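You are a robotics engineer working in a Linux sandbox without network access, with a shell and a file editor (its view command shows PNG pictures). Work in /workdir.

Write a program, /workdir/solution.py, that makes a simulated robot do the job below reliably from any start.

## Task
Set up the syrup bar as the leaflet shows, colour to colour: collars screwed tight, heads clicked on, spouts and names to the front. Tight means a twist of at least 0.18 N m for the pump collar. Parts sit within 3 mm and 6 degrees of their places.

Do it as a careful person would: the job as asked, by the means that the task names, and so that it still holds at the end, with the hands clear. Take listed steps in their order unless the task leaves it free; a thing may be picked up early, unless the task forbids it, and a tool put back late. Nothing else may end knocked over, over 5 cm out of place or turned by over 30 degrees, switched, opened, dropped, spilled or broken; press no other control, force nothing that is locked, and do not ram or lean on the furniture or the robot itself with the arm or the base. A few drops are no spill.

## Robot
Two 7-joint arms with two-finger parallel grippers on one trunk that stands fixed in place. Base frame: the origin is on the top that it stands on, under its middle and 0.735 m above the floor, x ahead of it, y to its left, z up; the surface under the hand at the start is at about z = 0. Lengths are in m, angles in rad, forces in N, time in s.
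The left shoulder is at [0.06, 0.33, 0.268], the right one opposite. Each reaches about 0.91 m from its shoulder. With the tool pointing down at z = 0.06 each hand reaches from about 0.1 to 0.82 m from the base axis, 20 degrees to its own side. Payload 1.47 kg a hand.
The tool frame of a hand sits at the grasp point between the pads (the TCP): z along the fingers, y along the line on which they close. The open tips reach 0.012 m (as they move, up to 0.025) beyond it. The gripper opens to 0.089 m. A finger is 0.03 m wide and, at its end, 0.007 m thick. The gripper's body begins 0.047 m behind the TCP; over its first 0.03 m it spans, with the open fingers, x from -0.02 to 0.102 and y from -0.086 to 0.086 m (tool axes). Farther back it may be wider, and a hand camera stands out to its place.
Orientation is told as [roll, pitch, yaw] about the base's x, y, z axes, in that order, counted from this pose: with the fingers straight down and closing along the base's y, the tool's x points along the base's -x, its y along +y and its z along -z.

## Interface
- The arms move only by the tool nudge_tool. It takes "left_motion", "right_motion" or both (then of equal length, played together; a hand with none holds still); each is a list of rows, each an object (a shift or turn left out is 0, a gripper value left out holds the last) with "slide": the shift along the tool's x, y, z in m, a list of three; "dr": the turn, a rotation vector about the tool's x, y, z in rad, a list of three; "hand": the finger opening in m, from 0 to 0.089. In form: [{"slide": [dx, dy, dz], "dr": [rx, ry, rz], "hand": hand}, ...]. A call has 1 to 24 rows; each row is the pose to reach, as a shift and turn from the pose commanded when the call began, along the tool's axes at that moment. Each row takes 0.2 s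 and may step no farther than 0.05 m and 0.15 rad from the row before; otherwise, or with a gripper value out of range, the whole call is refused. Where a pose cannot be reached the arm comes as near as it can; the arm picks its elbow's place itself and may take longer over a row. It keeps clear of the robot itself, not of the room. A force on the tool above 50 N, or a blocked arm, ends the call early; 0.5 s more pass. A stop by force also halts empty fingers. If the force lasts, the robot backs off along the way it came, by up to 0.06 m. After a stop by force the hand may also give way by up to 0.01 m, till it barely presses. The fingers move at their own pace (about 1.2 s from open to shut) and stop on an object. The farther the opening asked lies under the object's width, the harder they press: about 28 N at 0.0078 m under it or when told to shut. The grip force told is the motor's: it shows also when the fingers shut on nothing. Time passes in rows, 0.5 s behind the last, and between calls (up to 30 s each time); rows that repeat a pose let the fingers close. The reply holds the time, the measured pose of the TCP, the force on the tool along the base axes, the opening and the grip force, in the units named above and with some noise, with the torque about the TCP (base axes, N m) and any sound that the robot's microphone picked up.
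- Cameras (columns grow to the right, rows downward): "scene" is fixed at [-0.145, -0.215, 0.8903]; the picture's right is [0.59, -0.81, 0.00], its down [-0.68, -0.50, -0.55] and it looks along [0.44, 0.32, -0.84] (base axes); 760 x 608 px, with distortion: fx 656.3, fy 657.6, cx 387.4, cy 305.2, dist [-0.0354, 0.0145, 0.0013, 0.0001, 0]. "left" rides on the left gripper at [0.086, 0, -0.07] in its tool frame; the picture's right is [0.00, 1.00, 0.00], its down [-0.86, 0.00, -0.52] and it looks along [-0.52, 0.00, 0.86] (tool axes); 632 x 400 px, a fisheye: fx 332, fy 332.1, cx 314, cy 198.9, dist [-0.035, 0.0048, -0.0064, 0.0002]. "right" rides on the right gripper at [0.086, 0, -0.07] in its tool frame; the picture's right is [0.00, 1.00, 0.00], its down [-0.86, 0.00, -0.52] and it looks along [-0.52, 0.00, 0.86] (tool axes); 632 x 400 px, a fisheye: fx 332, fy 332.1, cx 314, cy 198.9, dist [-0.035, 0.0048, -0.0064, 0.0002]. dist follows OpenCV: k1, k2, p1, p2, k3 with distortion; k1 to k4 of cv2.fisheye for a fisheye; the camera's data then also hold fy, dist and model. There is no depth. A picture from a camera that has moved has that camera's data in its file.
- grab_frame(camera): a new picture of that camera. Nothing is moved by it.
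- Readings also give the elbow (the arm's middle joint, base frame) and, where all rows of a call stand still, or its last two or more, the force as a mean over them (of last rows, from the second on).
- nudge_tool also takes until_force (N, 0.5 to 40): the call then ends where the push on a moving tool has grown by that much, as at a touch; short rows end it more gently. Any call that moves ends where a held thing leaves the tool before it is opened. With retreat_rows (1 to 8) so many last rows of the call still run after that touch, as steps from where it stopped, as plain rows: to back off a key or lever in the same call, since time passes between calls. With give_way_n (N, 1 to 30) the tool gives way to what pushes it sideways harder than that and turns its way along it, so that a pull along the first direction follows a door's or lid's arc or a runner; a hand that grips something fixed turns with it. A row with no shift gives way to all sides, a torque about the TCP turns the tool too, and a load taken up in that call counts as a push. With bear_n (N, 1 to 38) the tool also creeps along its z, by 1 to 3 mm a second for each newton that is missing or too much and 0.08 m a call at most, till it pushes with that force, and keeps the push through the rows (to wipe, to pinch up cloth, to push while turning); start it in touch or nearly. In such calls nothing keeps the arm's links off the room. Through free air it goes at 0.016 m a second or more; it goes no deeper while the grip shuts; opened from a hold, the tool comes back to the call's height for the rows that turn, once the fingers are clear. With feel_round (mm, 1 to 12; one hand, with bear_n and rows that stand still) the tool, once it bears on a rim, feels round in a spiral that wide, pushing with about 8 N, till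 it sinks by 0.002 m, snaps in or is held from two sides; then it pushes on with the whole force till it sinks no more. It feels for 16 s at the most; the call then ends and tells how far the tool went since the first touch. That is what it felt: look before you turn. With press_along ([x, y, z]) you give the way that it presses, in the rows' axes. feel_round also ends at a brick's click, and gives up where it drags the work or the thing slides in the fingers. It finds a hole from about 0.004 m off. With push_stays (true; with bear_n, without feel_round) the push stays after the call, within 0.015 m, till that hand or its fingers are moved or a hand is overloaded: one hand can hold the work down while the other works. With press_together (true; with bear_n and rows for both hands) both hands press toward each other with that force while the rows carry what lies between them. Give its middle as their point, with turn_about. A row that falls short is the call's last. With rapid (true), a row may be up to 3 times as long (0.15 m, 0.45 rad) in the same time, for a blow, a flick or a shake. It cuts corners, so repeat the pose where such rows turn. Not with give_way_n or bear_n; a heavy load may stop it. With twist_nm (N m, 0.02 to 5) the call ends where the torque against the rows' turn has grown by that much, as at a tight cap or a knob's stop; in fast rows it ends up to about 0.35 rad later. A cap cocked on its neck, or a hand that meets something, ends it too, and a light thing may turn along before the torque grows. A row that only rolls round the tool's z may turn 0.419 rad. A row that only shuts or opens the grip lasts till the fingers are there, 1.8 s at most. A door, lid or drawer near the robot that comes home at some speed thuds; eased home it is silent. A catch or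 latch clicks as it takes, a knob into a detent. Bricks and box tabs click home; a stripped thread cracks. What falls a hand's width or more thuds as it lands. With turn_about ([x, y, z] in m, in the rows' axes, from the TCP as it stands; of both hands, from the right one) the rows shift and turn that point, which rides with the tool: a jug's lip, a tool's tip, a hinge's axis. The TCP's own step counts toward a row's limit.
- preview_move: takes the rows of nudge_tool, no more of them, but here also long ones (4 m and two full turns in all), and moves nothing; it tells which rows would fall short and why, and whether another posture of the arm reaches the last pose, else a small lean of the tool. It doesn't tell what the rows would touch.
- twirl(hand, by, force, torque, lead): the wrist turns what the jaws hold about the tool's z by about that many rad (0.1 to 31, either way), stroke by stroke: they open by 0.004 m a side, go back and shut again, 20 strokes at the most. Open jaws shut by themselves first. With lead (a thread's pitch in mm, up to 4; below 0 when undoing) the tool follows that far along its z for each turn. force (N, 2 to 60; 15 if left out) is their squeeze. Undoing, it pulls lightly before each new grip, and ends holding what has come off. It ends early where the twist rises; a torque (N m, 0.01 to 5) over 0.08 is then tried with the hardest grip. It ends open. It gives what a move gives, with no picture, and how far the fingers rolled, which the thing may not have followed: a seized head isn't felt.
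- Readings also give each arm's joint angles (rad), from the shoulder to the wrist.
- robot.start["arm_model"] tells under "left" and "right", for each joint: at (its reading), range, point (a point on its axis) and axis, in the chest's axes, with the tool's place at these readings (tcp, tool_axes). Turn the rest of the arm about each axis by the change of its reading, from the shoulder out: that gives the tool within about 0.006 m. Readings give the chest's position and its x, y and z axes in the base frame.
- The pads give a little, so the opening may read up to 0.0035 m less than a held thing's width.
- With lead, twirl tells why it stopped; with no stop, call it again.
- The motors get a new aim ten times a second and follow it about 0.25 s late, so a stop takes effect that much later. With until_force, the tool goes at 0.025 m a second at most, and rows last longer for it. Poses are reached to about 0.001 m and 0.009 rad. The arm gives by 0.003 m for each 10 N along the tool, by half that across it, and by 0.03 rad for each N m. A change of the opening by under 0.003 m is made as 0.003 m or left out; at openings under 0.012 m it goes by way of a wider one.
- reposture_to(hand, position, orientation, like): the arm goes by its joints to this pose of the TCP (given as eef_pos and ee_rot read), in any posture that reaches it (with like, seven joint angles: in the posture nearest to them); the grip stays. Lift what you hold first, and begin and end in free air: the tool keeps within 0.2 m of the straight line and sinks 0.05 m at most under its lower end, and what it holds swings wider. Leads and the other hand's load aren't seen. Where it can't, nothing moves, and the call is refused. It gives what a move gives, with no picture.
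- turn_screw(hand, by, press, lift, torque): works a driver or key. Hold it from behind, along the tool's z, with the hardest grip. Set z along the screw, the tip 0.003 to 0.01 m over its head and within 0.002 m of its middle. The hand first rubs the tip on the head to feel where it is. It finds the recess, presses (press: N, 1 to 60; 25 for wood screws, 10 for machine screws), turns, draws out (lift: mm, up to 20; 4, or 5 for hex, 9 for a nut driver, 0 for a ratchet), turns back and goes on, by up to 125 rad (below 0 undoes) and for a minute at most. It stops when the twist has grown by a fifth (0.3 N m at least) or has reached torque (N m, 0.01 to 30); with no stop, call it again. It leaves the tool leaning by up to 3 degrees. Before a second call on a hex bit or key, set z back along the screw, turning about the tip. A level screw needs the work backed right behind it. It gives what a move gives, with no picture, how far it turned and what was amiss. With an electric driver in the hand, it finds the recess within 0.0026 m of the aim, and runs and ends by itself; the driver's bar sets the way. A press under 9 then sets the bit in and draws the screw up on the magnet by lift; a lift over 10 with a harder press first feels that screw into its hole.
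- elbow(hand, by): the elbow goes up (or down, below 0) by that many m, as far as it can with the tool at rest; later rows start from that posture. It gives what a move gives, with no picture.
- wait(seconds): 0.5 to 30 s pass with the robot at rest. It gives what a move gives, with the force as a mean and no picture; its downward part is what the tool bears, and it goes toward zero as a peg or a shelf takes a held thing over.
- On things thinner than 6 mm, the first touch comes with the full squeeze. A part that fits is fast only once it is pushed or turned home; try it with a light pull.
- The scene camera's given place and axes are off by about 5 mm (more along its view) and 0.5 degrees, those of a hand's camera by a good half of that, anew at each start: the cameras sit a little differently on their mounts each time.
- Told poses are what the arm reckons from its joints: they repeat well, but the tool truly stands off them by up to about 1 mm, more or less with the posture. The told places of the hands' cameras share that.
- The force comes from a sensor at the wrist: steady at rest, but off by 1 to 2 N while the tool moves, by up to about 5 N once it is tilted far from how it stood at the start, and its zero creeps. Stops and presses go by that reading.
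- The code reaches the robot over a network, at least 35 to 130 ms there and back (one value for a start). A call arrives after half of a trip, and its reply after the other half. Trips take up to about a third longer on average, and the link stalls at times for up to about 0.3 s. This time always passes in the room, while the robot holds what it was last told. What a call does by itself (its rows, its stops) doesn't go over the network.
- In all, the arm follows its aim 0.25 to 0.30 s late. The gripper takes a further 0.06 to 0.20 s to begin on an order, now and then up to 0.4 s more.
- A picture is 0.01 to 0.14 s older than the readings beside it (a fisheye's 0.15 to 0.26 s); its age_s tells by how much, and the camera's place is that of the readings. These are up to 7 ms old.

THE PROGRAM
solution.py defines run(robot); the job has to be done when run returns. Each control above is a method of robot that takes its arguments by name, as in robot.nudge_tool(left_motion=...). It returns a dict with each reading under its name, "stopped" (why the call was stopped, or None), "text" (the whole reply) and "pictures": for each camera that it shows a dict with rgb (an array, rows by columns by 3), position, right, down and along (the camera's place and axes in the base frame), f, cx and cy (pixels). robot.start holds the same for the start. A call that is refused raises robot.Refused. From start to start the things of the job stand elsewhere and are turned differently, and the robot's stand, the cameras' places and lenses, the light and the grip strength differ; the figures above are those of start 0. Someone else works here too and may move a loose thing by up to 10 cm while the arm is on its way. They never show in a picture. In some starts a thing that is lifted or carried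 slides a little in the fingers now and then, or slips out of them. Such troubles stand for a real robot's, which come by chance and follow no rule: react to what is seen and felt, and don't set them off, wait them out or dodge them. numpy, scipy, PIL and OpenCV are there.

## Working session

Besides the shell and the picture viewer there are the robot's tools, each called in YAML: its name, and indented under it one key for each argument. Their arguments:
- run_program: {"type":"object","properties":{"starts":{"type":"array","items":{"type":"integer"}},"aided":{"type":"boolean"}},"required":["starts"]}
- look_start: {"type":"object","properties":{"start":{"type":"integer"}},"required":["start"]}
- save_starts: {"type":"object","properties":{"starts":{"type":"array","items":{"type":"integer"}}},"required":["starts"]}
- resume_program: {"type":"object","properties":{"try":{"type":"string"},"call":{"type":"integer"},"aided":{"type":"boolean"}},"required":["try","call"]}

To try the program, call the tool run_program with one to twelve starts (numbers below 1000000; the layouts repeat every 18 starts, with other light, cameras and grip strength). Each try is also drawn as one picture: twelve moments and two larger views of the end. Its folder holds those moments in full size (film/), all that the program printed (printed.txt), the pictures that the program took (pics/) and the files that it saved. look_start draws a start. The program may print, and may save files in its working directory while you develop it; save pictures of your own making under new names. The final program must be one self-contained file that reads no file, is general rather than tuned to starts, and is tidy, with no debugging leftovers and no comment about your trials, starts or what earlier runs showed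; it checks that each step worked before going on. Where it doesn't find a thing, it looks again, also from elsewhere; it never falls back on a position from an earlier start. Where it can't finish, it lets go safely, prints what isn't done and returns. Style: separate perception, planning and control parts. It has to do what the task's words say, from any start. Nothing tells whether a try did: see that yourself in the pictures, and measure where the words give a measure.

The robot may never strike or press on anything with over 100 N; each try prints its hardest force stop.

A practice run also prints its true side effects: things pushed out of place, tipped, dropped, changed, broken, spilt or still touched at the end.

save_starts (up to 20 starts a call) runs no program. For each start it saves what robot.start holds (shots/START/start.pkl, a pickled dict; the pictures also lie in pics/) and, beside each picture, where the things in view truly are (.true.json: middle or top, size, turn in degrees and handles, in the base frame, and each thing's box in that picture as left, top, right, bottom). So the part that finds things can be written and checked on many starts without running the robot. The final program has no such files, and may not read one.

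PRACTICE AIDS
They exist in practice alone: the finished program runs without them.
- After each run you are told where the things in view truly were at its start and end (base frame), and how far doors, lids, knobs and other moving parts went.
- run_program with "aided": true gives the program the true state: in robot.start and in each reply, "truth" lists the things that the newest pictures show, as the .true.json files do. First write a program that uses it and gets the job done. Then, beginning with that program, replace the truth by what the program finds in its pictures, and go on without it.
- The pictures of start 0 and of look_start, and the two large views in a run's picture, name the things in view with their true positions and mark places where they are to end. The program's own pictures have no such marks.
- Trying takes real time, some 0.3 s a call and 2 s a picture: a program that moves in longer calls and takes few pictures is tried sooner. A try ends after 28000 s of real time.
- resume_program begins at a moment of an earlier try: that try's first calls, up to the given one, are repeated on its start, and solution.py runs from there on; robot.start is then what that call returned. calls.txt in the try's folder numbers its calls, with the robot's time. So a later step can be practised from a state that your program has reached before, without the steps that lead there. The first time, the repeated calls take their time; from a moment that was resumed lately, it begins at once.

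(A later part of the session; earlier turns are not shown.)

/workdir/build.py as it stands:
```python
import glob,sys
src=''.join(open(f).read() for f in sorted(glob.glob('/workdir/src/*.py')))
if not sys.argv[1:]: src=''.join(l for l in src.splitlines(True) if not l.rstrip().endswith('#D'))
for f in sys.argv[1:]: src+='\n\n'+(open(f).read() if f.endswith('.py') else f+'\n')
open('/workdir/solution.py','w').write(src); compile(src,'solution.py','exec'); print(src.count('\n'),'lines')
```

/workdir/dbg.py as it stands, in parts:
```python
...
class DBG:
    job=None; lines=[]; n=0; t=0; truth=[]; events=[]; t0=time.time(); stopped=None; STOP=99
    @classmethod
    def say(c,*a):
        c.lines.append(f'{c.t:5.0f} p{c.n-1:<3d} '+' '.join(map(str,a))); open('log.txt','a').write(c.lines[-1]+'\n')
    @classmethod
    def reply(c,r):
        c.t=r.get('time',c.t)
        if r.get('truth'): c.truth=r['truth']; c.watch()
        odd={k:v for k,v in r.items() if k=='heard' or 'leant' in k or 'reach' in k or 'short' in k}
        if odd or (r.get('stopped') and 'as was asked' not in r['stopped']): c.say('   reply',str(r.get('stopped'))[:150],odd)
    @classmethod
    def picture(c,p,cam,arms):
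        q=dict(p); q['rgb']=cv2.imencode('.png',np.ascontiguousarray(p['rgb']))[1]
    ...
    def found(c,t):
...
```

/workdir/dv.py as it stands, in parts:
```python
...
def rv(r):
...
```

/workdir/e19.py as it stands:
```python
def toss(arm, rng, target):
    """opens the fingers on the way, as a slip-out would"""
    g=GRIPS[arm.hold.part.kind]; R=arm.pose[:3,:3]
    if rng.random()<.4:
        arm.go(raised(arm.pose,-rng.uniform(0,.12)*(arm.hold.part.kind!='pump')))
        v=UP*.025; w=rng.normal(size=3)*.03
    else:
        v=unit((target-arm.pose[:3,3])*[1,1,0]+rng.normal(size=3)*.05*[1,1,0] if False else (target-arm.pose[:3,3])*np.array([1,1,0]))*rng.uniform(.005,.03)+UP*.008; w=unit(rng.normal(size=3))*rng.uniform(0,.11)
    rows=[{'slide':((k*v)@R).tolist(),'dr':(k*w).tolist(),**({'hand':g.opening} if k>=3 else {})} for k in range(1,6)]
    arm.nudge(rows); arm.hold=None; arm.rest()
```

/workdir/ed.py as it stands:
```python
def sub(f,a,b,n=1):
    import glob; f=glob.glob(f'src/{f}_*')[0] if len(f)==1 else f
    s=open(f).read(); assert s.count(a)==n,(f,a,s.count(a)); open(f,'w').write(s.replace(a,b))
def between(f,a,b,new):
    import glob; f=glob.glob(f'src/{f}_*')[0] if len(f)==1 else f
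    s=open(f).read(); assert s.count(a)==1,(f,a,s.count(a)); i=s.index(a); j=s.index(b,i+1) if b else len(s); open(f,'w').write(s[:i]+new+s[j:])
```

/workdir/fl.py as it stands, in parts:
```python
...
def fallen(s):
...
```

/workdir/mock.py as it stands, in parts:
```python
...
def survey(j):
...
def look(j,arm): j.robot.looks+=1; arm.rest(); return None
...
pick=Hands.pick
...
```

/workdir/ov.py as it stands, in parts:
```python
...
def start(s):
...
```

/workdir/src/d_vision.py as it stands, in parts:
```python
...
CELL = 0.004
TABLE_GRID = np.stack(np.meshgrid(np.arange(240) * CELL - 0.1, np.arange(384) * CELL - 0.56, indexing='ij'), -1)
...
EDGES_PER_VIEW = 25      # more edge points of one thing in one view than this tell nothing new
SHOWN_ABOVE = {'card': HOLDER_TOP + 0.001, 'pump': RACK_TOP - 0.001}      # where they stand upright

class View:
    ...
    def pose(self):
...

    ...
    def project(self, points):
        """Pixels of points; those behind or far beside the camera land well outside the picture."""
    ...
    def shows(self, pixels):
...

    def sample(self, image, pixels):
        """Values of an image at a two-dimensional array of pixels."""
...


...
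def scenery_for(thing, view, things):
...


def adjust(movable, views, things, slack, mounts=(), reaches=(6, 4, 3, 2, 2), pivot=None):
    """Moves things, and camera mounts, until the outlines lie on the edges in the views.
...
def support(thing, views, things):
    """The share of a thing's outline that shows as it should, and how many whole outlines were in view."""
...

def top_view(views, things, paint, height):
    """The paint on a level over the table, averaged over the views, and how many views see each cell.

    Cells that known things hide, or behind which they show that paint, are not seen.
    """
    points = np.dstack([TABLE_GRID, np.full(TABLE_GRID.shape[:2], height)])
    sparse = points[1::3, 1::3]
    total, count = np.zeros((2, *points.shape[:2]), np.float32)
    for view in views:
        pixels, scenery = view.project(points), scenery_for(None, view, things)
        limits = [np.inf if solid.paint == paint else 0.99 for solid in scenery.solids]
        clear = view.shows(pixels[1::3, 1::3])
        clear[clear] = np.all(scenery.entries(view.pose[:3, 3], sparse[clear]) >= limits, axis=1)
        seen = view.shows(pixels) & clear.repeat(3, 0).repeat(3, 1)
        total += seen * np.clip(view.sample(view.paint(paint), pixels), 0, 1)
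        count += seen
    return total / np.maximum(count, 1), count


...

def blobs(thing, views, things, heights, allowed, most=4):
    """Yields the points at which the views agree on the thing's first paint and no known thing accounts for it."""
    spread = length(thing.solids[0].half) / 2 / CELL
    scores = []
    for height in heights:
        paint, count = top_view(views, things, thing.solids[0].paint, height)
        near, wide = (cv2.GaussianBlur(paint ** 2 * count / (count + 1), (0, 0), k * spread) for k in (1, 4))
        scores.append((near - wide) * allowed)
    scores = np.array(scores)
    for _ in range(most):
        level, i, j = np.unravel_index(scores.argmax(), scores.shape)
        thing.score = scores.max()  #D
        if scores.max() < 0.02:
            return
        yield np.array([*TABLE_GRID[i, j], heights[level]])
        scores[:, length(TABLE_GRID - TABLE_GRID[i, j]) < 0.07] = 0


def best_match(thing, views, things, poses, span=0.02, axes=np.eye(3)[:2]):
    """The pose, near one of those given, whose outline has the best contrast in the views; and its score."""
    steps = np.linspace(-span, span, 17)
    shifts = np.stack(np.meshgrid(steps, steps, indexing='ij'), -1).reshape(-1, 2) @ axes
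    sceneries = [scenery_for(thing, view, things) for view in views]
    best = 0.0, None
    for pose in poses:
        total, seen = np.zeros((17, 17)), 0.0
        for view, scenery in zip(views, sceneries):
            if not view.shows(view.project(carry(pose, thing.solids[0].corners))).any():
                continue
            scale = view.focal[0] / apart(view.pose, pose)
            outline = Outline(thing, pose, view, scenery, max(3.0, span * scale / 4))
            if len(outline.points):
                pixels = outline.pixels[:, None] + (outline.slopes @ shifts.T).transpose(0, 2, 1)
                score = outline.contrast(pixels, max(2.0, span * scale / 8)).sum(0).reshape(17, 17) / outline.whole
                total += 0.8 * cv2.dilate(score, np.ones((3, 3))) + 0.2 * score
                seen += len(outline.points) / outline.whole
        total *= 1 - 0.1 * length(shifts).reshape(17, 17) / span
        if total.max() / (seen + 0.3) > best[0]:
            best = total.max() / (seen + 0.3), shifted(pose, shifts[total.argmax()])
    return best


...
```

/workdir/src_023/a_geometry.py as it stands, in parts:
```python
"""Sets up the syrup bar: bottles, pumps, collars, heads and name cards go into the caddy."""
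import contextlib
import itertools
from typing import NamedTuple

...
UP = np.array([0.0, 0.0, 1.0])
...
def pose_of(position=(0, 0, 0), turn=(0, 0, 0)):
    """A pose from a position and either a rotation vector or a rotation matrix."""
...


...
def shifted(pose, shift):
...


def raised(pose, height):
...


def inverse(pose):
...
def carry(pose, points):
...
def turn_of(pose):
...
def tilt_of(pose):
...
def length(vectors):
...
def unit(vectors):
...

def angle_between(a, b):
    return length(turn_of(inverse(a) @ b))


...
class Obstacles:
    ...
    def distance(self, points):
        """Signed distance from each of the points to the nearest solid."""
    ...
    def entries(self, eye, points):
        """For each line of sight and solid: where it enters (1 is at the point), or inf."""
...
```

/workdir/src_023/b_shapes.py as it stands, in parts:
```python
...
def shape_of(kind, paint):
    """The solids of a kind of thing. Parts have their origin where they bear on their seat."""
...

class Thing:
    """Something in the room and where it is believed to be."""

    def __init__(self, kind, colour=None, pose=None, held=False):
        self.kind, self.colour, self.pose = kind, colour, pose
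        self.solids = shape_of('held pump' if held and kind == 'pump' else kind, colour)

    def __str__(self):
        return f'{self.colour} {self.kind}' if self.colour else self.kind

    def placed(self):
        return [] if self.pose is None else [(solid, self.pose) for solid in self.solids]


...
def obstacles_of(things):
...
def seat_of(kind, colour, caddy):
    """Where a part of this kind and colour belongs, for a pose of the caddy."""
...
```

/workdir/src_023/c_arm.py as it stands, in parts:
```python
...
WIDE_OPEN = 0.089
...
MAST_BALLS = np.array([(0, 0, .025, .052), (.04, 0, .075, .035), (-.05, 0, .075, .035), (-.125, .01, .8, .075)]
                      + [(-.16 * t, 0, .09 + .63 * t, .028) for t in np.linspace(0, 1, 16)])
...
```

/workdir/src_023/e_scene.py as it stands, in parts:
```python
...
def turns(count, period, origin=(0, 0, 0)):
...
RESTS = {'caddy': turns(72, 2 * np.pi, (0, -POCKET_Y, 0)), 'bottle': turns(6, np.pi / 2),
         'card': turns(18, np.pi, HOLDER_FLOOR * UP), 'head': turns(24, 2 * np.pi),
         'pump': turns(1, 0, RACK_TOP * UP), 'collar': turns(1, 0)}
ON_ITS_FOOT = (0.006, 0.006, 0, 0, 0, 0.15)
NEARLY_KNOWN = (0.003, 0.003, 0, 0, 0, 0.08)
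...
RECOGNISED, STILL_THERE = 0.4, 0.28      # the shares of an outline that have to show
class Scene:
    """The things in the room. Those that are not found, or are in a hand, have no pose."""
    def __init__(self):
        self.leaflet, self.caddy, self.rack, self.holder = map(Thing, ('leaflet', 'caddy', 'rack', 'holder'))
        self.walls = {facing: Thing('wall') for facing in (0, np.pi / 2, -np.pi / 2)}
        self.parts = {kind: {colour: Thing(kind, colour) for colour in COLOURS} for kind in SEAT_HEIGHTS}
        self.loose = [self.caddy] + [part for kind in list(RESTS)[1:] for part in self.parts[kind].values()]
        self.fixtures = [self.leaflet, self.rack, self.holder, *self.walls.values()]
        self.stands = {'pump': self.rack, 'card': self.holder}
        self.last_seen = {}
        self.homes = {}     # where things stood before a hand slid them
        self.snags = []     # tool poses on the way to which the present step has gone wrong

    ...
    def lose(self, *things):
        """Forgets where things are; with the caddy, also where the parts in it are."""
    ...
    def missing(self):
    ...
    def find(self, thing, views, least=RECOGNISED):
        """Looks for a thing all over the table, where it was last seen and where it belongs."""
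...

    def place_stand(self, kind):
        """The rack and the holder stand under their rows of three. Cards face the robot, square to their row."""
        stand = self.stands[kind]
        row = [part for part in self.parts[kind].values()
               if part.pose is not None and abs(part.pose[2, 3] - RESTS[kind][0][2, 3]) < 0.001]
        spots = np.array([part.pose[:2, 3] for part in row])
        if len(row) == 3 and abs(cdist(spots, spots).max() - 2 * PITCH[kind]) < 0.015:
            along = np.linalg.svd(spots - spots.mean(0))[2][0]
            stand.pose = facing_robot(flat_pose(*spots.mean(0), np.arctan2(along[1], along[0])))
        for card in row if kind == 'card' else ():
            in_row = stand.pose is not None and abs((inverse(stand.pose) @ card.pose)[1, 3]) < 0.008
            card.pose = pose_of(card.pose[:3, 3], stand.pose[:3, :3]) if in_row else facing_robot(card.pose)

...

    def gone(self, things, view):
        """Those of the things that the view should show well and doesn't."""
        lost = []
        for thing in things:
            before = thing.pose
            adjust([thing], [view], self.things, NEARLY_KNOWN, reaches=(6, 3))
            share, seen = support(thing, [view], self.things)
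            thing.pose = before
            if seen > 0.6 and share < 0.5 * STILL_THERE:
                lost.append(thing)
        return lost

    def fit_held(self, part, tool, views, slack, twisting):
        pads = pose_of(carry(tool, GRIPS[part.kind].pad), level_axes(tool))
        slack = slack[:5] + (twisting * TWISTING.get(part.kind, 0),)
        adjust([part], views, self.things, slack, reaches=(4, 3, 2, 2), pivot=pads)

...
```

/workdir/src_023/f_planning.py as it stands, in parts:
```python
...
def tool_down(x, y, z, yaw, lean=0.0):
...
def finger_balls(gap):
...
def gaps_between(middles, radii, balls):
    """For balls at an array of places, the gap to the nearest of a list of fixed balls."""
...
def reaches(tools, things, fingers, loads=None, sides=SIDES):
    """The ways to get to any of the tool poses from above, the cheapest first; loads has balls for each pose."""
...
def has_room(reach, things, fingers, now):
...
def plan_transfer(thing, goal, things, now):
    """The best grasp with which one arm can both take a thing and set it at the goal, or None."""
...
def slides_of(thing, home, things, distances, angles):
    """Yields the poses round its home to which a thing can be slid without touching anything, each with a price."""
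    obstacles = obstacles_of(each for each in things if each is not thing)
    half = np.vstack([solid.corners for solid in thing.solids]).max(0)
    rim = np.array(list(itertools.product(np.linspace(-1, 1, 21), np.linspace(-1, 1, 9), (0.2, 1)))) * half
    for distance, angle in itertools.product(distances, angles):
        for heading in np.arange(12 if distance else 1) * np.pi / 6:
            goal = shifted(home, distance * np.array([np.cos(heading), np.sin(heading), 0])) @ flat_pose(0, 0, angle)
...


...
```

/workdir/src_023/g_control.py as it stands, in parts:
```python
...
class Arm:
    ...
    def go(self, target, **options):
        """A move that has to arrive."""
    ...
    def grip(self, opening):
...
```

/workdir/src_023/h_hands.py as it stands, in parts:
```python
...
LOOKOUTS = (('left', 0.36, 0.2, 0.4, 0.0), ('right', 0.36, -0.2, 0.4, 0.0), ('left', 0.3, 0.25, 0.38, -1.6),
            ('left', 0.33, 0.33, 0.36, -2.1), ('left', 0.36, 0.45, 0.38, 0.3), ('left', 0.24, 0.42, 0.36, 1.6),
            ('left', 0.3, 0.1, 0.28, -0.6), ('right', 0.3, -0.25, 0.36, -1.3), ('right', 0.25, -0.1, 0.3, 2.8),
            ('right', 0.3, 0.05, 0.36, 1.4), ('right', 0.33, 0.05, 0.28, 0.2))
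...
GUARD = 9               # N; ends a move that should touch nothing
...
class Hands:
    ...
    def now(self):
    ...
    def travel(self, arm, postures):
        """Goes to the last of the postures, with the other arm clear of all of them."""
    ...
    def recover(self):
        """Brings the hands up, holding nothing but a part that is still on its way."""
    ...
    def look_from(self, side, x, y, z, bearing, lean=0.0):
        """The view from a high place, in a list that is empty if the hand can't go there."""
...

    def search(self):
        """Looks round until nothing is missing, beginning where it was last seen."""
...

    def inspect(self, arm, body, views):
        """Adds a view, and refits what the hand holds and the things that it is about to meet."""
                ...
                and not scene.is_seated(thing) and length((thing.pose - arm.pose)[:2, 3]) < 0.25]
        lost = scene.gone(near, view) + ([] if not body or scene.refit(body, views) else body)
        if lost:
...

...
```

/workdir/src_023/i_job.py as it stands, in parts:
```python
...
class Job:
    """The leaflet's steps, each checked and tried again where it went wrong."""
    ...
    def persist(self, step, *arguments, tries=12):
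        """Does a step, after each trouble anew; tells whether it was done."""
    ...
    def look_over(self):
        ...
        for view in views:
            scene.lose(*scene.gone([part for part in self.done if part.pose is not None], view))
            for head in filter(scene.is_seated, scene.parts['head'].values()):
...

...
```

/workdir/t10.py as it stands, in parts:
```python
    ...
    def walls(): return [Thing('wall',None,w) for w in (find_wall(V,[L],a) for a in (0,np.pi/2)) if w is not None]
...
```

```bash
cd /workdir && python3 - <<'EOF'
from ed import *
sub('a','import contextlib\n','import contextlib\nimport functools\n')
sub('a','''def angle_between(a, b):
    return length(turn_of(inverse(a) @ b))
''','''def turn_about(point, turn):
    return pose_of(point, turn) @ pose_of(np.negative(point))
''')
sub('b','''        self.solids = shape_of('held pump' if held and kind == 'pump' else kind, colour)
''','''        self.solids = shape_of('held pump' if held and kind == 'pump' else kind, colour)
        self.corners = np.array([corner for solid in self.solids for corner in solid.corners])
''')
sub('b','''class Thing:''','''class Mark(NamedTuple):
    """A patch with a pattern, which tells apart poses that have the same outline."""
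    points: list
    normal: tuple
    flips: list


MARKS = {
    'card': Mark([(x, -0.0015, z) for x in np.linspace(-0.02, 0.02, 21) for z in np.linspace(0.031, 0.04, 4)],
                 (0, -1, 0), [turn_about(0.023 * UP, np.pi * axis) for axis in np.eye(3)]),     # the name
    'collar': Mark([(r * np.cos(a), r * np.sin(a), 0) for a in np.arange(24) * np.pi / 12 for r in (0.0115, 0.016)],
                   (0, 0, -1), [turn_about(0.009 * UP, (np.pi, 0, 0))]),                        # the wide mouth
}


class Thing:''')
between('d','def blobs(','def best_match(','''def blobs(thing, views, things, heights, allowed, most=4):
    """Yields the points at which the views agree on a thing's first paint that no known thing accounts for."""
    spread, scores = length(thing.solids[0].half) / 2 / CELL, []
    for height in heights:
        paint, count = top_view(views, things, thing.solids[0].paint, height)
        near, wide = (cv2.GaussianBlur(paint ** 2 * count / (count + 1), (0, 0), k * spread) for k in (1, 4))
        scores.append(near - wide)
    scores = np.array(scores) * allowed
    for _ in range(most):
        level, i, j = np.unravel_index(scores.argmax(), scores.shape)
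        thing.score = scores.max()  #D
        if scores.max() < 0.04:
            return
        yield np.array([*TABLE_GRID[i, j], heights[level]])
        scores[:, length(TABLE_GRID - TABLE_GRID[i, j]) < 0.07] = 0


''')
sub('d','''def top_view(''','''def pattern(thing, pose, views, things):
    """How much the brightness varies over a thing's mark if it has this pose; PLAIN if no view shows the mark."""
    mark, spreads = MARKS[thing.kind], []
    points = carry(pose, mark.points)
    for view in views:
        eye, pixels = view.pose[:3, 3], view.project(points)
        seen = view.shows(pixels) & np.all(scenery_for(thing, view, things).entries(eye, points) > 0.98, axis=1)
        if seen.mean() > 0.6 and unit(eye - points.mean(0)) @ pose[:3, :3] @ mark.normal > 0.3:
            light = view.sample(view.tones[..., 2], pixels[None, seen])
            spreads.append(np.ptp(np.percentile(light, (12, 88))))
    return np.median(spreads or [PLAIN])


def top_view(''')
sub('d','''SHOWN_ABOVE =''','''PLAIN = 0.2              # the brightness of a face without a mark varies by less
SHOWN_ABOVE =''')
sub('e','''ON_ITS_FOOT =''','''# How parts come to lie when they have fallen: turns about their z, then about x, then about y (degrees).
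FALLS = {'bottle': [(0, 90, 0), (0, 65, 0), (0, 115, 0), (0, 30, 0), (0, 180, 0)],
         'pump': [(0, tilt, 0) for tilt in (85, 102, 65, 40, 125)],
         'collar': [(0, 90, 0), (0, 40, 0)],
         'head': [(0, 180, 0), (77, 83, 0), (-77, 83, 0)],
         'card': [(0, 90, 0), (0, 65, 0), (0, 90, 25), (0, 25, 0), (0, 90, 65)]}
ANY_WAY = (0.006, 0.006, 0.006, 0.15, 0.15, 0.15)
ON_ITS_FOOT =''')
sub('e','''        self.last_seen = {}
''','''        self.last_seen = {}
        self.upset = set()  # parts that may have fallen over
''')
sub('e','''    def place_stand(''','''    def landing_spots(self, part, views):
        """Yields the points, near the table or near something on it, at which a fallen part may lie."""
        heights = np.array([0.005, 0.02, 0.035, 0.055, 0.09, 0.115, 0.135, 0.175])
        cells = np.array([np.insert(TABLE_GRID[1::3, 1::3], 2, height, axis=2) for height in heights])
        bearers = obstacles_of(thing for thing in self.things if thing.kind not in ('wall', 'leaflet'))
        allowed = ((np.minimum(bearers.distance(cells), cells[..., 2]) < length(part.solids[0].half) + 0.01)
                   & (obstacles_of(self.walls.values()).distance(cells) > 0)
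                   & (gaps_between(cells, 0, MAST_BALLS) > 0) & (cells[..., 0] > -0.03))
        return blobs(part, views, self.things, heights, allowed.repeat(3, 1).repeat(3, 2))

    def recognise(self, part, spot, views):
        """Finds a part near a spot, however it lies, in close views from several sides."""
        heights = np.arange(max(spot[2] - 0.04, 0.002), spot[2] + 0.04, 0.006)
        spot = next(blobs(part, views, self.things, heights, length(TABLE_GRID - spot[:2]) < 0.05), spot)
        falls = [pose_of(turn=Rotation.from_euler('zxy', fall, degrees=True).as_matrix()) for fall in FALLS[part.kind]]
        rests = [RESTS[part.kind][0]] + [raised(fall, -carry(fall, part.corners)[:, 2].min()) for fall in falls]
        best = RECOGNISED, None
        for rest, (slack, weight) in itertools.product(rests, ((ON_ITS_FOOT, 1.0), (ANY_WAY, 0.9))):
            poses = [turn @ rest for turn in turns(36, 2 * np.pi)]
            poses = [shifted(pose, (spot - (pose @ part.solids[0].frame)[:3, 3]) * np.sign(slack[:3])) for pose in poses]
            part.pose = best_match(part, views, self.things, poses, 0.024)[1]
            if part.pose is not None:
                adjust([part], views, self.things, slack, reaches=(12, 9, 6, 4, 3, 2), pivot=pose_of(spot))
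                share, seen = support(part, views, self.things)
                DBG.tried(part, share, seen)  #D
                if weight * share * seen / (seen + 0.2) > best[0]:
                    best = weight * share * seen / (seen + 0.2), part.pose
        part.pose = best[1]
        part.score = best[0]  #D
        if part.pose is not None:
            self.read_mark(part, views)

    def read_mark(self, part, views):
        """Settles which way round a card or a collar is; where the views don't tell, it stays as believed."""
        if part.kind in MARKS:
            poses = [part.pose] + [part.pose @ flip for flip in MARKS[part.kind].flips]
            DBG.say('marks', part, np.round([pattern(part, pose, views, self.things) for pose in poses], 2))  #D
            part.pose = max(poses, key=lambda pose: pattern(part, pose, views, self.things))

    def place_stand(''')
sub('e','''               if part.pose is not None and abs(part.pose[2, 3] - RESTS[kind][0][2, 3]) < 0.001]''',
'''               if part.pose is not None and np.allclose(part.pose[2], RESTS[kind][0][2], atol=0.001)]''')
sub('f',"    half = np.vstack([solid.corners for solid in thing.solids]).max(0)\n","")
sub('f',"(0.2, 1)))) * half","(0.2, 1)))) * thing.corners.max(0)")
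between('h','    def search(self)','    def inspect(','''    def look_round(self, part, spot):
        """Close views of a spot from three sides, from high enough to clear the part that may be there."""
        things, fingers, views = self.scene.things, finger_balls(WIDE_OPEN), []
        low = spot[2] + 0.06 + np.ptp(part.corners, axis=0).max() / 2
        places = list(itertools.product((0, 0.06, 0.14), (0, 0.06), (0, -0.5, 0.5)))
        for bearing in np.pi + np.array([-2.1, 0, 2.1]):
            tools = [tool_down(*spot[:2], low + up, bearing + turn + np.pi) @ pose_of((back, 0, 0))
                     for up, back, turn in places]
            ways = sorted(reaches(tools, things, fingers), key=lambda way: way.price + 0.1 * way.choice)
            way = next((way for way in ways if has_room(way, things, fingers, self.now())), None)
            if way:
                arm = self.arms[way.side]
                self.travel(arm, way.postures)
                arm.grip(WIDE_OPEN)
                arm.go(tools[way.choice], step=0.02, until_force=GUARD)
                views.append(self.look(arm))
        return views

    def search(self):
        """Looks round until nothing is missing, beginning where it was last seen."""
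        scene, views = self.scene, []
        held = [arm.hold.part for arm in self.arms.values() if arm.hold]
        lost = [thing for thing in scene.missing() if thing not in held]
        near = next((scene.last_seen[thing][:2, 3] for thing in lost if thing in scene.last_seen), np.zeros(2))
        for lookout in sorted(LOOKOUTS, key=lambda lookout: length(lookout[1:3] - near)):
            if not lost:
                return
            views += self.look_from(*lookout)
            for thing in lost if len(views) > 1 else ():
                if thing not in scene.upset:
                    scene.find(thing, views, RECOGNISED + 0.15 * (len(views) < 5))
                    DBG.found(thing)  #D
            lost = [thing for thing in lost if thing.pose is None]
        if lost and not held:
            self.search_fallen(views)

    def search_fallen(self, views):
        """Takes a close look at the spots where the views show the colours of missing parts."""
        scene = self.scene
        scene.lose(*scene.gone([thing for thing in scene.loose if thing.pose is not None], views))
        for part in scene.missing() if scene.caddy.pose is not None else ():
            for spot in scene.landing_spots(part, views):
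                DBG.say('spot', part, spot.round(3), round(part.score, 2))  #D
                scene.recognise(part, spot, self.look_round(part, spot))
                DBG.found(part)  #D
                if part.pose is not None:
                    scene.upset.add(part)
                    break

''')
sub('h','scene.gone(near, view)','scene.gone(near, [view])')
sub('i','is not None], view))','is not None], [view]))')
between('e','    def gone(','    def fit_held(','''    def gone(self, things, views):
        """Those of the things that the views should show well and don't."""
        lost = []
        for thing in things:
            before = thing.pose
            adjust([thing], views, self.things, NEARLY_KNOWN, reaches=(6, 3))
            share, seen = support(thing, views, self.things)
            thing.pose = before
            if seen > 0.6 and share < 0.5 * STILL_THERE:
                lost.append(thing)
        return lost

''')
sub('dbg.py','''    @classmethod
    def picked''','''    @classmethod
    def tried(c,*a): pass
    @classmethod
    def picked''')
EOF
grep -n "angle_between" src/*; cat mock.py | head -120
```

```text
"""kinematic mock with perfect perception: python3 mock.py LAYOUT..."""
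from dv import *
from truth import truth
G=Scene.find.__globals__; ROOM=pickle.load(open('room.pkl','rb'))
class Mock:
    class Refused(Exception): pass
    def __init__(s,n):
        d=pickle.load(open(f'shots/{n}/start.pkl','rb')); s.q={h:np.array(d[h+'_joint angles']) for h in SIDES}; s.gap={h:.0888 for h in SIDES}; s.F={h:np.zeros(3) for h in SIDES}
        s.t=0; s.calls=0; s.looks=0; s.start=s.reply(); s.start['pictures']={}; s.warn=[]; s.prices=[]
    def reply(s,stopped=None,**k):
        r=dict(stopped=stopped,time=s.t,**k); s.calls+=1
        for h in SIDES:
            T=tool_at(h,s.q[h]); r.update({h+'_eef_pos':T[:3,3],h+'_ee_rot':Rotation.from_matrix(T[:3,:3]@TOOL_DOWN).as_euler('xyz'),h+'_joint angles':s.q[h],h+'_wrist_force':s.F[h],h+'_finger_gap':s.gap[h]})
        return r
    def wait(s,seconds): s.t+=seconds; return s.reply()
    def reposture_to(s,hand,position,orientation,like): s.t+=1+1.5*np.abs(s.q[hand]-like).max(); s.q[hand]=np.array(like); return s.reply()
    def twirl(s,hand,**k): s.t+=35; s.gap[hand]=.045; return s.reply('the twist at the wrist rose to the torque asked for')
    def nudge_tool(s,left_motion=None,right_motion=None,until_force=None,**k):
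        h='left' if left_motion else 'right'; rows=left_motion or right_motion; T=tool_at(h,s.q[h]); arm=s.job.hands.arms[h]; stopped=None; extra={}
        assert 1<=len(rows)<=24
        P=np.array([[0]*6]+[list(r.get('slide',[0]*3))+list(r.get('dr',[0]*3)) for r in rows]); D=np.diff(P,axis=0)
        assert length(D[:,:3]).max()<=.05 and length(D[:,3:]).max()<=.15
        E=T@pose_of(P[-1,:3],P[-1,3:]); s.F[h]=np.zeros(3)
        if arm.hold:
            seat=s.job.scene.seat(arm.hold.part); e=(E@arm.hold.in_hand-seat)[:3,3]; fl={'collar':.006,'head':.006}.get(arm.hold.part.kind,0)
            if length(e[:2])<.003 and e[2]<fl and until_force: E=raised(E,fl-e[2]); stopped='force as much as was asked'
        if s.gap[h]<.001:
            for t in s.job.scene.parts['head'].values():
                e=(E-t.pose)[:3,3] if t.pose is not None else np.ones(3)
                d=HEAD_TOP+.025-e[2]
                if length(e[:2])<.005 and d>0 and E[2,3]<T[2,3]:
                    if until_force: E=raised(E,d); stopped='force'
                    else: s.F[h]=UP*30; extra={'heard':'snap'}
        s.t+=.5+max(.2*len(rows),apart(E,T)/.025 if until_force else 0)
        if apart(E,T)>1e-6:
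            q,ok=postures_for(h,[E]); q=q[0]; q[6]=s.q[h][6]+wrap(q[6]-s.q[h][6])
            if not ok[0] and s.calls>3: s.warn.append(f'IK@{s.calls}')
            s.q[h]=q
        if 'hand' in rows[-1]:
            g=rows[-1]['hand']; s.t+=1
            for t in s.job.scene.things:
                if t.pose is not None and t.kind in GRIPS and length(carry(t.pose,GRIPS[t.kind].pinch)-carry(E,GRIPS[t.kind].pad))<.008 and s.gap[h]>GRIPS[t.kind].width-.001 and (t.kind not in('pump','bottle') or t not in s.job.done): g=max(g,GRIPS[t.kind].width)
            s.gap[h]=g
        return s.reply(stopped,**extra)
def survey(j):
    S=j.scene; T=[from_truth(t) for t in truth(j.robot.n)]; cols=list(COLOURS)
    for t in T: (S.caddy if t.kind=='caddy' else S.parts[t.kind][t.colour or cols.pop()]).pose=t.pose
    S.place_stand('pump'); S.place_stand('card'); S.leaflet.pose=ROOM[j.robot.n][0]
    for w,p in zip(S.walls.values(),ROOM[j.robot.n][1:]): w.pose=p
    for h,a in j.arms.items(): a.follow([high_posture(h,0,.3,.4)])
def look(j,arm): j.robot.looks+=1; arm.rest(); return None
Hands.survey=survey; Hands.look=look
Scene.refit=lambda *a,**k:True; Scene.gone=lambda *a,**k:[]; Scene.track_held=lambda s,l,ih,*a:(ih,1); Scene.locate_held=lambda s,l,ih,*a:ih; Scene.find=lambda s,t,*a:setattr(t,'pose',s.last_seen[t])
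drag=Hands.drag
def drag2(s,tr,goal,*a,**k): print(s.robot.n,'drag',tr.thing,round(apart(goal,tr.thing.pose),3),round(angle_between(goal,tr.thing.pose),2)); return drag(s,tr,goal,*a,**k)
Hands.drag=drag2
pick=Hands.pick
def pick2(s,tr): s.robot.prices.append(f'{tr.thing.kind[:2]}{tr.pick.side[0].upper()}{tr.price:.1f}'); return pick(s,tr)
Hands.pick=pick2
try: exec(open('mockx.py').read())
except FileNotFoundError: pass
for n in map(int,sys.argv[1:]):
    r=Mock(n); j=Job(r); r.n=n; r.job=j; t0=time.process_time(); G['Job']=lambda robot:j
    G['run'](r); print(n,'done',len(j.done),'time %.0f calls %d looks %d cpu %.0f'%(r.t,r.calls,r.looks,time.process_time()-t0),r.warn[:4],' '.join(p for p in r.prices if float(p[3:])>1.5),flush=True)
```

```bash
cd /workdir && sed -i 's/round(angle_between(goal,tr.thing.pose),2)/round(yaw_of(inverse(goal)@tr.thing.pose),2)/' mock.py && cat > e20.py <<'EOF'
def run(robot):
    job=Job(robot); DBG.job=job; H=job.hands; S=job.scene
    rng=np.random.default_rng(int(robot.start['pictures']['left']['rgb'].sum()))
    H.survey()
    for kinds in (('card','card','head','head','pump','pump','bottle'),('collar','collar')):
      for kind in kinds:
        try:
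            T=[plan_transfer(p,seat_of(kind,p.colour,S.caddy.pose) if kind!='card' else p.pose,S.things,H.now()) for p in S.parts[kind].values() if p.pose is not None]
            T=min(filter(None,T),key=lambda t:t.price+rng.random(),default=None)
            if T is None: continue
            arm=H.pick(T); toss(arm,rng,S.caddy.pose[:3,3]); DBG.say('TOSSED',T.thing,arm.pose[:3,3].round(3)); S.upset.add(T.thing)
        except Trouble as e:
            DBG.say('TROUBLE',e)
            with contextlib.suppress(Trouble): H.recover()
      DBG.say('LOOKOUTS')
      job.persist(H.search,tries=2)
EOF
python3 - <<'EOF'
from ed import *
sub('e19.py',"v=unit((target-arm.pose[:3,3])*[1,1,0]+rng.normal(size=3)*.05*[1,1,0] if False else (target-arm.pose[:3,3])*np.array([1,1,0]))","v=unit((target-arm.pose[:3,3])*np.array([1,1,0]))")
sub('e19.py',"<.4:","<.3:")
EOF
cat > x.py <<'EOF'
from fl import *
import time,sys
G=Scene.find.__globals__
class D:
    def tried(s,p,a,b): pass
    def say(s,*a): print(*a)
G['DBG']=D()
R,n,F=fallen(8); V=[rv(r) for r in R[n:]]; S=Scene()
for t,u in zip(S.things,V[-1].things): t.pose=u.pose
for t in S.missing():
    t0=time.time()
    for p in S.landing_spots(t,V):
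        near=sorted([v for v in V if v.shows(v.project(p[None]))[0]],key=lambda v:length(v.pose[:3,3]-p))[:3]
        S.recognise(t,p,near)
        print(t,p,round(t.score,2),None if t.pose is None else (t.pose[:3,3]*1000,np.degrees(tilt_of(t.pose)).round()),f'{time.time()-t0:.0f}s')
        if t.pose is not None: break
EOF
python3 x.py; python3 build.py dbg.py e19.py e20.py
```

```text
red bottle [0.3  0.3  0.02] 0.81 (array([267.83, 256.4 ,  24.7 ]), np.float64(90.0)) 6s
green bottle [0.43 0.34 0.04] 0.71 (array([486.63, 337.09,  24.7 ]), np.float64(90.0)) 6s
marks yellow card [0.2  0.22 0.2  0.16]
yellow card [0.33 0.07 0.01] 0.75 (array([324.26,  93.71,  12.31]), np.float64(90.0)) 4s
marks red card [0.2  0.2  0.2  0.25]
red card [ 0.41 -0.07  0.02] 0.75 (array([390.63, -73.39,   1.36]), np.float64(65.0)) 4s
yellow head [ 0.53 -0.26  0.01] 0.68 (array([ 531.41, -253.78,   23.8 ]), np.float64(180.0)) 5s
red head [0.29 0.06 0.02] 0.8 (array([294.54,  57.16,   0.  ]), np.float64(0.0)) 5s
yellow pump [0.33 0.08 0.04] 0.4 None 6s
yellow pump [0.34 0.42 0.14] 0.48 (array([337.25, 434.37, 120.  ]), np.float64(0.0)) 10s
red pump [0.24 0.4  0.02] 0.78 (array([233.86, 396.04,  12.85]), np.float64(85.0)) 6s
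red collar [ 0.44 -0.02  0.02] 0.4 None 4s
marks red collar [0.2  0.06]
red collar [ 0.33 -0.03  0.01] 0.82 (array([330.99, -28.78,  -0.  ]), np.float64(0.0)) 5s
marks green collar [0.2  0.75]
green collar [ 0.44 -0.02  0.02] 0.4 (array([437.35, -13.4 ,  25.26]), np.float64(140.0)) 4s
2131 lines
```

run_program:
  starts: [9,10,11,12,13,14]
  aided: true

```text
start 9: the program ran to its end; ended at 908 s after 461 calls; force stops 0; side effects: none; picture: runs/026_start9/film.png
truly, at the start (base frame, m): syrup caddy middle [0.167, 0.083, 0.02], turned 105.0 degrees; yellow syrup bottle middle [0.397, 0.005, 0.061], turned -120.0 degrees; yellow syrup pump middle [0.451, 0.224, 0.088], turned -89.0 degrees; yellow name card middle [0.443, -0.165, 0.028], turned -93.0 degrees; red syrup bottle middle [0.348, 0.092, 0.061], turned 30.0 degrees; red syrup pump middle [0.448, 0.348, 0.088], turned -89.0 degrees; red name card middle [0.439, -0.245, 0.028], turned -93.0 degrees; green syrup bottle middle [0.296, 0.557, 0.061], turned -105.0 degrees; green syrup pump middle [0.449, 0.286, 0.088], turned -89.0 degrees; green name card middle [0.447, -0.085, 0.028], turned -93.0 degrees; pump collar middle [0.304, -0.018, 0.009], turned -103.0 degrees; yellow pump head middle [0.285, -0.232, 0.012], turned -102.0 degrees; pump collar middle [0.182, -0.16, 0.009], turned -97.0 degrees; red pump head middle [0.225, -0.088, 0.012], turned -88.0 degrees; pump collar middle [0.193, -0.261, 0.009], turned 167.0 degrees; green pump head middle [0.31, -0.082, 0.012], turned -99.0 degrees
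truly, at the end (base frame, m):

start 10: the program ran to its end; ended at 946 s after 483 calls; force stops 0; side effects: none; picture: runs/026_start10/film.png
truly, at the start (base frame, m): syrup caddy middle [0.328, 0.317, 0.02], turned 180.0 degrees; yellow syrup bottle middle [0.162, 0.457, 0.061], turned -175.0 degrees; yellow syrup pump middle [0.349, 0.431, 0.088], turned -99.0 degrees; yellow name card middle [0.467, -0.092, 0.028], turned -89.0 degrees; red syrup bottle middle [0.172, 0.629, 0.061], turned -72.0 degrees; red syrup pump middle [0.368, 0.553, 0.088], turned -99.0 degrees; red name card middle [0.469, -0.172, 0.028], turned -89.0 degrees; green syrup bottle middle [0.434, 0.134, 0.061], turned 50.0 degrees; green syrup pump middle [0.359, 0.492, 0.088], turned -99.0 degrees; green name card middle [0.466, -0.012, 0.028], turned -89.0 degrees; pump collar middle [0.162, 0.162, 0.009], turned -55.0 degrees; yellow pump head middle [0.272, -0.061, 0.012], turned 12.0 degrees; pump collar middle [0.236, 0.054, 0.009], turned -92.0 degrees; red pump head middle [0.348, 0.081, 0.012], turned -79.0 degrees; pump collar middle [0.181, -0.048, 0.009], turned -70.0 degrees; green pump head middle [0.346, 0.016, 0.012], turned -77.0 degrees
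truly, at the end (base frame, m): syrup caddy middle [0.328, 0.317, 0.02], turned 180.0 degrees; yellow syrup bottle middle [0.161, 0.456, 0.061], turned -156.0 degrees; yellow syrup pump middle [0.312, 0.45, 0.012], turned -169.0 degrees; yellow name card middle [0.374, -0.049, 0.002], turned -76.0 degrees; red syrup pump middle [0.494, 0.572, 0.01], turned 141.0 degrees; red name card middle [0.358, -0.143, 0.002], turned -95.0 degrees; green syrup bottle middle [0.434, 0.134, 0.061], turned 50.0 degrees; green syrup pump middle [0.359, 0.492, 0.088], turned -99.0 degrees; green name card middle [0.466, -0.012, 0.028], turned -89.0 degrees; pump collar middle [0.161, 0.161, 0.009], turned -55.0 degrees; yellow pump head middle [0.19, 0.176, 0.012], turned 161.0 degrees; pump collar middle [0.233, 0.121, 0.009], turned 88.0 degrees; red pump head middle [0.348, 0.081, 0.012], turned -79.0 degrees; pump collar middle [-0.023, 0.127, 0.009], turned -82.0 degrees; green pump head middle [0.434, 0.246, 0.012], turned -62.0 degrees; card rail middle [0.468, -0.092, 0.008], turned -89.0 degrees

start 11: the program ran to its end; ended at 849 s after 445 calls; force stops 0; side effects: none; picture: runs/026_start11/film.png
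truly, at the start (base frame, m): syrup caddy middle [0.294, 0.169, 0.02], turned 172.0 degrees; yellow syrup bottle middle [0.205, 0.355, 0.061], turned 58.0 degrees; yellow syrup pump middle [0.375, 0.333, 0.088], turned -83.0 degrees; yellow name card middle [0.437, -0.081, 0.028], turned -77.0 degrees; red syrup bottle middle [0.462, 0.459, 0.061], turned 98.0 degrees; red syrup pump middle [0.361, 0.456, 0.088], turned -83.0 degrees; red name card middle [0.454, -0.159, 0.028], turned -77.0 degrees; green syrup bottle middle [0.149, 0.543, 0.061], turned -122.0 degrees; green syrup pump middle [0.368, 0.394, 0.088], turned -83.0 degrees; green name card middle [0.419, -0.003, 0.028], turned -77.0 degrees; pump collar middle [0.256, 0.031, 0.009], turned 63.0 degrees; yellow pump head middle [0.337, -0.213, 0.012], turned -54.0 degrees; pump collar middle [0.14, -0.056, 0.009], turned -124.0 degrees; red pump head middle [0.27, -0.051, 0.012], turned -133.0 degrees; pump collar middle [0.229, -0.199, 0.009], turned -80.0 degrees; green pump head middle [0.354, -0.083, 0.012], turned -113.0 degrees
truly, at the end (base frame, m): syrup caddy middle [0.294, 0.169, 0.02], turned 172.0 degrees; yellow syrup bottle middle [0.205, 0.355, 0.061], turned 58.0 degrees; yellow syrup pump middle [0.339, 0.19, 0.048], turned -18.0 degrees; yellow name card middle [0.372, -0.015, 0.002], turned -78.0 degrees; red syrup bottle middle [0.536, 0.402, 0.026], turned 109.0 degrees; red syrup pump middle [0.361, 0.456, 0.088], turned -83.0 degrees; red name card middle [0.403, -0.126, 0.011], turned -99.0 degrees; green syrup bottle middle [0.149, 0.543, 0.061], turned -122.0 degrees; green syrup pump middle [0.365, 0.393, 0.113], turned -77.0 degrees; green name card middle [0.419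, -0.003, 0.028], turned -77.0 degrees; pump collar middle [0.088, 0.006, 0.009], turned 105.0 degrees; yellow pump head middle [0.379, -0.097, 0.009], turned -178.0 degrees; pump collar middle [0.14, -0.056, 0.009], turned -124.0 degrees; red pump head middle [0.27, -0.051, 0.012], turned -133.0 degrees; pump collar middle [0.239, -0.239, 0.009], turned -76.0 degrees; green pump head middle [0.361, -0.062, 0.009], turned -3.0 degrees

start 12: the program ran to its end; ended at 854 s after 439 calls; force stops 0; side effects: none; picture: runs/026_start12/film.png
truly, at the start (base frame, m): syrup caddy middle [0.322, 0.123, 0.02], turned -79.0 degrees; yellow syrup bottle middle [0.138, 0.088, 0.061], turned -113.0 degrees; yellow syrup pump middle [0.341, 0.36, 0.088], turned -101.0 degrees; yellow name card middle [0.389, -0.143, 0.028], turned -93.0 degrees; red syrup bottle middle [0.111, 0.198, 0.061], turned -52.0 degrees; red syrup pump middle [0.364, 0.482, 0.088], turned -101.0 degrees; red name card middle [0.385, -0.223, 0.028], turned -93.0 degrees; green syrup bottle middle [0.227, 0.312, 0.061], turned 49.0 degrees; green syrup pump middle [0.352, 0.421, 0.088], turned -101.0 degrees; green name card middle [0.394, -0.064, 0.028], turned -93.0 degrees; pump collar middle [0.192, -0.032, 0.009], turned -109.0 degrees; yellow pump head middle [0.184, -0.118, 0.012], turned -90.0 degrees; pump collar middle [0.084, -0.064, 0.009], turned -84.0 degrees; red pump head middle [0.265, -0.079, 0.012], turned -42.0 degrees; pump collar middle [0.073, -0.131, 0.009], turned -52.0 degrees; green pump head middle [0.261, -0.177, 0.012], turned -111.0 degrees
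truly, at the end (base frame, m): syrup caddy middle [0.322, 0.123, 0.02], turned -79.0 degrees; yellow syrup bottle middle [-0.014, 0.157, 0.025], turned -178.0 degrees; yellow syrup pump middle [0.341, 0.36, 0.088], turned -101.0 degrees; yellow name card middle [0.342, -0.057, 0.002], turned -84.0 degrees; red syrup bottle middle [0.112, 0.199, 0.061], turned -54.0 degrees; red syrup pump middle [0.3, 0.479, 0.012], turned 55.0 degrees; red name card middle [0.285, -0.055, 0.002], turned -83.0 degrees; green syrup bottle middle [0.227, 0.312, 0.061], turned 49.0 degrees; green syrup pump middle [0.367, 0.295, 0.01], turned -128.0 degrees; green name card middle [0.396, -0.064, 0.028], turned -93.0 degrees; pump collar middle [0.181, -0.091, 0.009], turned 85.0 degrees; yellow pump head middle [0.184, -0.118, 0.012], turned -90.0 degrees; pump collar middle [0.084, -0.064, 0.009], turned -84.0 degrees; red pump head middle [0.238, -0.088, 0.012], turned -98.0 degrees; pump collar middle [0.334, -0.443, 0.019], turned 97.0 degrees; green pump head middle [0.294, -0.114, 0.009], turned -76.0 degrees

start 13: the program ran to its end; ended at 1015 s after 510 calls; force stops 0; side effects: none; picture: runs/026_start13/film.png
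truly, at the start (base frame, m): syrup caddy middle [0.32, 0.038, 0.02], turned 9.0 degrees; yellow syrup bottle middle [0.173, 0.236, 0.061], turned 159.0 degrees; yellow syrup pump middle [0.401, 0.267, 0.088], turned -110.0 degrees; yellow name card middle [0.419, -0.199, 0.028], turned -91.0 degrees; red syrup bottle middle [0.558, 0.338, 0.061], turned 87.0 degrees; red syrup pump middle [0.443, 0.384, 0.088], turned -110.0 degrees; red name card middle [0.417, -0.279, 0.028], turned -91.0 degrees; green syrup bottle middle [0.37, 0.178, 0.061], turned 133.0 degrees; green syrup pump middle [0.422, 0.325, 0.088], turned -110.0 degrees; green name card middle [0.421, -0.119, 0.028], turned -91.0 degrees; pump collar middle [0.123, 0.013, 0.009], turned -95.0 degrees; yellow pump head middle [0.348, -0.262, 0.012], turned -106.0 degrees; pump collar middle [0.183, -0.165, 0.009], turned -128.0 degrees; red pump head middle [0.352, -0.099, 0.012], turned -94.0 degrees; pump collar middle [0.201, -0.293, 0.009], turned -131.0 degrees; green pump head middle [0.239, -0.096, 0.012], turned -65.0 degrees
truly, at the end (base frame, m): syrup caddy middle [0.32, 0.038, 0.02], turned 9.0 degrees; yellow syrup bottle middle [0.173, 0.236, 0.061], turned 159.0 degrees; yellow syrup pump middle [0.401, 0.266, 0.088], turned -110.0 degrees; yellow name card middle [0.42, -0.199, 0.028], turned -91.0 degrees; red syrup bottle middle [0.558, 0.338, 0.061], turned 87.0 degrees; red syrup pump middle [0.4, 0.357, 0.02], turned -119.0 degrees; red name card middle [0.431, -0.287, 0.018], turned -82.0 degrees; green syrup bottle middle [0.225, 0.17, 0.025], turned -22.0 degrees; green syrup pump middle [0.34, 0.376, 0.019], turned 19.0 degrees; green name card middle [0.389, -0.115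, 0.011], turned -91.0 degrees; yellow pump head middle [0.37, -0.246, 0.012], turned 6.0 degrees; pump collar middle [0.156, -0.134, 0.019], turned 46.0 degrees; red pump head middle [0.245, -0.14, 0.012], turned 149.0 degrees; pump collar middle [0.201, -0.293, 0.009], turned -131.0 degrees; green pump head middle [0.221, -0.058, 0.009], turned -145.0 degrees; card rail middle [0.42, -0.199, 0.008], turned -91.0 degrees

start 14: the program ran to its end; ended at 796 s after 423 calls; force stops 0; side effects: none; picture: runs/026_start14/film.png
truly, at the start (base frame, m): syrup caddy middle [0.313, 0.18, 0.02], turned 126.0 degrees; yellow syrup bottle middle [0.223, 0.363, 0.061], turned -1.0 degrees; yellow syrup pump middle [0.368, 0.392, 0.088], turned -85.0 degrees; yellow name card middle [0.421, -0.127, 0.028], turned -87.0 degrees; red syrup bottle middle [0.119, 0.173, 0.061], turned -153.0 degrees; red syrup pump middle [0.357, 0.515, 0.088], turned -85.0 degrees; red name card middle [0.425, -0.207, 0.028], turned -87.0 degrees; green syrup bottle middle [0.271, 0.586, 0.061], turned 128.0 degrees; green syrup pump middle [0.362, 0.454, 0.088], turned -85.0 degrees; green name card middle [0.418, -0.047, 0.028], turned -87.0 degrees; pump collar middle [0.118, 0.09, 0.009], turned -101.0 degrees; yellow pump head middle [0.348, -0.164, 0.012], turned 127.0 degrees; pump collar middle [0.203, -0.091, 0.009], turned -75.0 degrees; red pump head middle [0.181, -0.012, 0.012], turned -170.0 degrees; pump collar middle [0.271, -0.208, 0.009], turned -118.0 degrees; green pump head middle [0.276, -0.059, 0.012], turned -67.0 degrees
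truly, at the end (base frame, m): syrup caddy middle [0.313, 0.18, 0.02], turned 126.0 degrees; yellow syrup bottle middle [0.223, 0.363, 0.061], turned -1.0 degrees; yellow syrup pump middle [0.368, 0.392, 0.088], turned -85.0 degrees; yellow name card middle [0.326, -0.054, 0.002], turned -84.0 degrees; red syrup bottle middle [0.119, 0.173, 0.061], turned -153.0 degrees; red syrup pump middle [0.282, 0.288, 0.048], turned -93.0 degrees; red name card middle [0.497, -0.254, 0.002], turned -151.0 degrees; green syrup pump middle [0.215, 0.505, 0.01], turned 73.0 degrees; green name card middle [0.418, -0.047, 0.028], turned -87.0 degrees; pump collar middle [0.118, 0.09, 0.009], turned -101.0 degrees; yellow pump head middle [0.345, -0.175, 0.012], turned 99.0 degrees; pump collar middle [0.373, -0.279, 0.019], turned -65.0 degrees; red pump head middle [0.331, -0.161, 0.012], turned 116.0 degrees; pump collar middle [0.362, -0.198, 0.009], turned -55.0 degrees; green pump head middle [0.274, -0.062, 0.012], turned -32.0 degrees; card rail middle [0.421, -0.127, 0.008], turned -87.0 degrees
```

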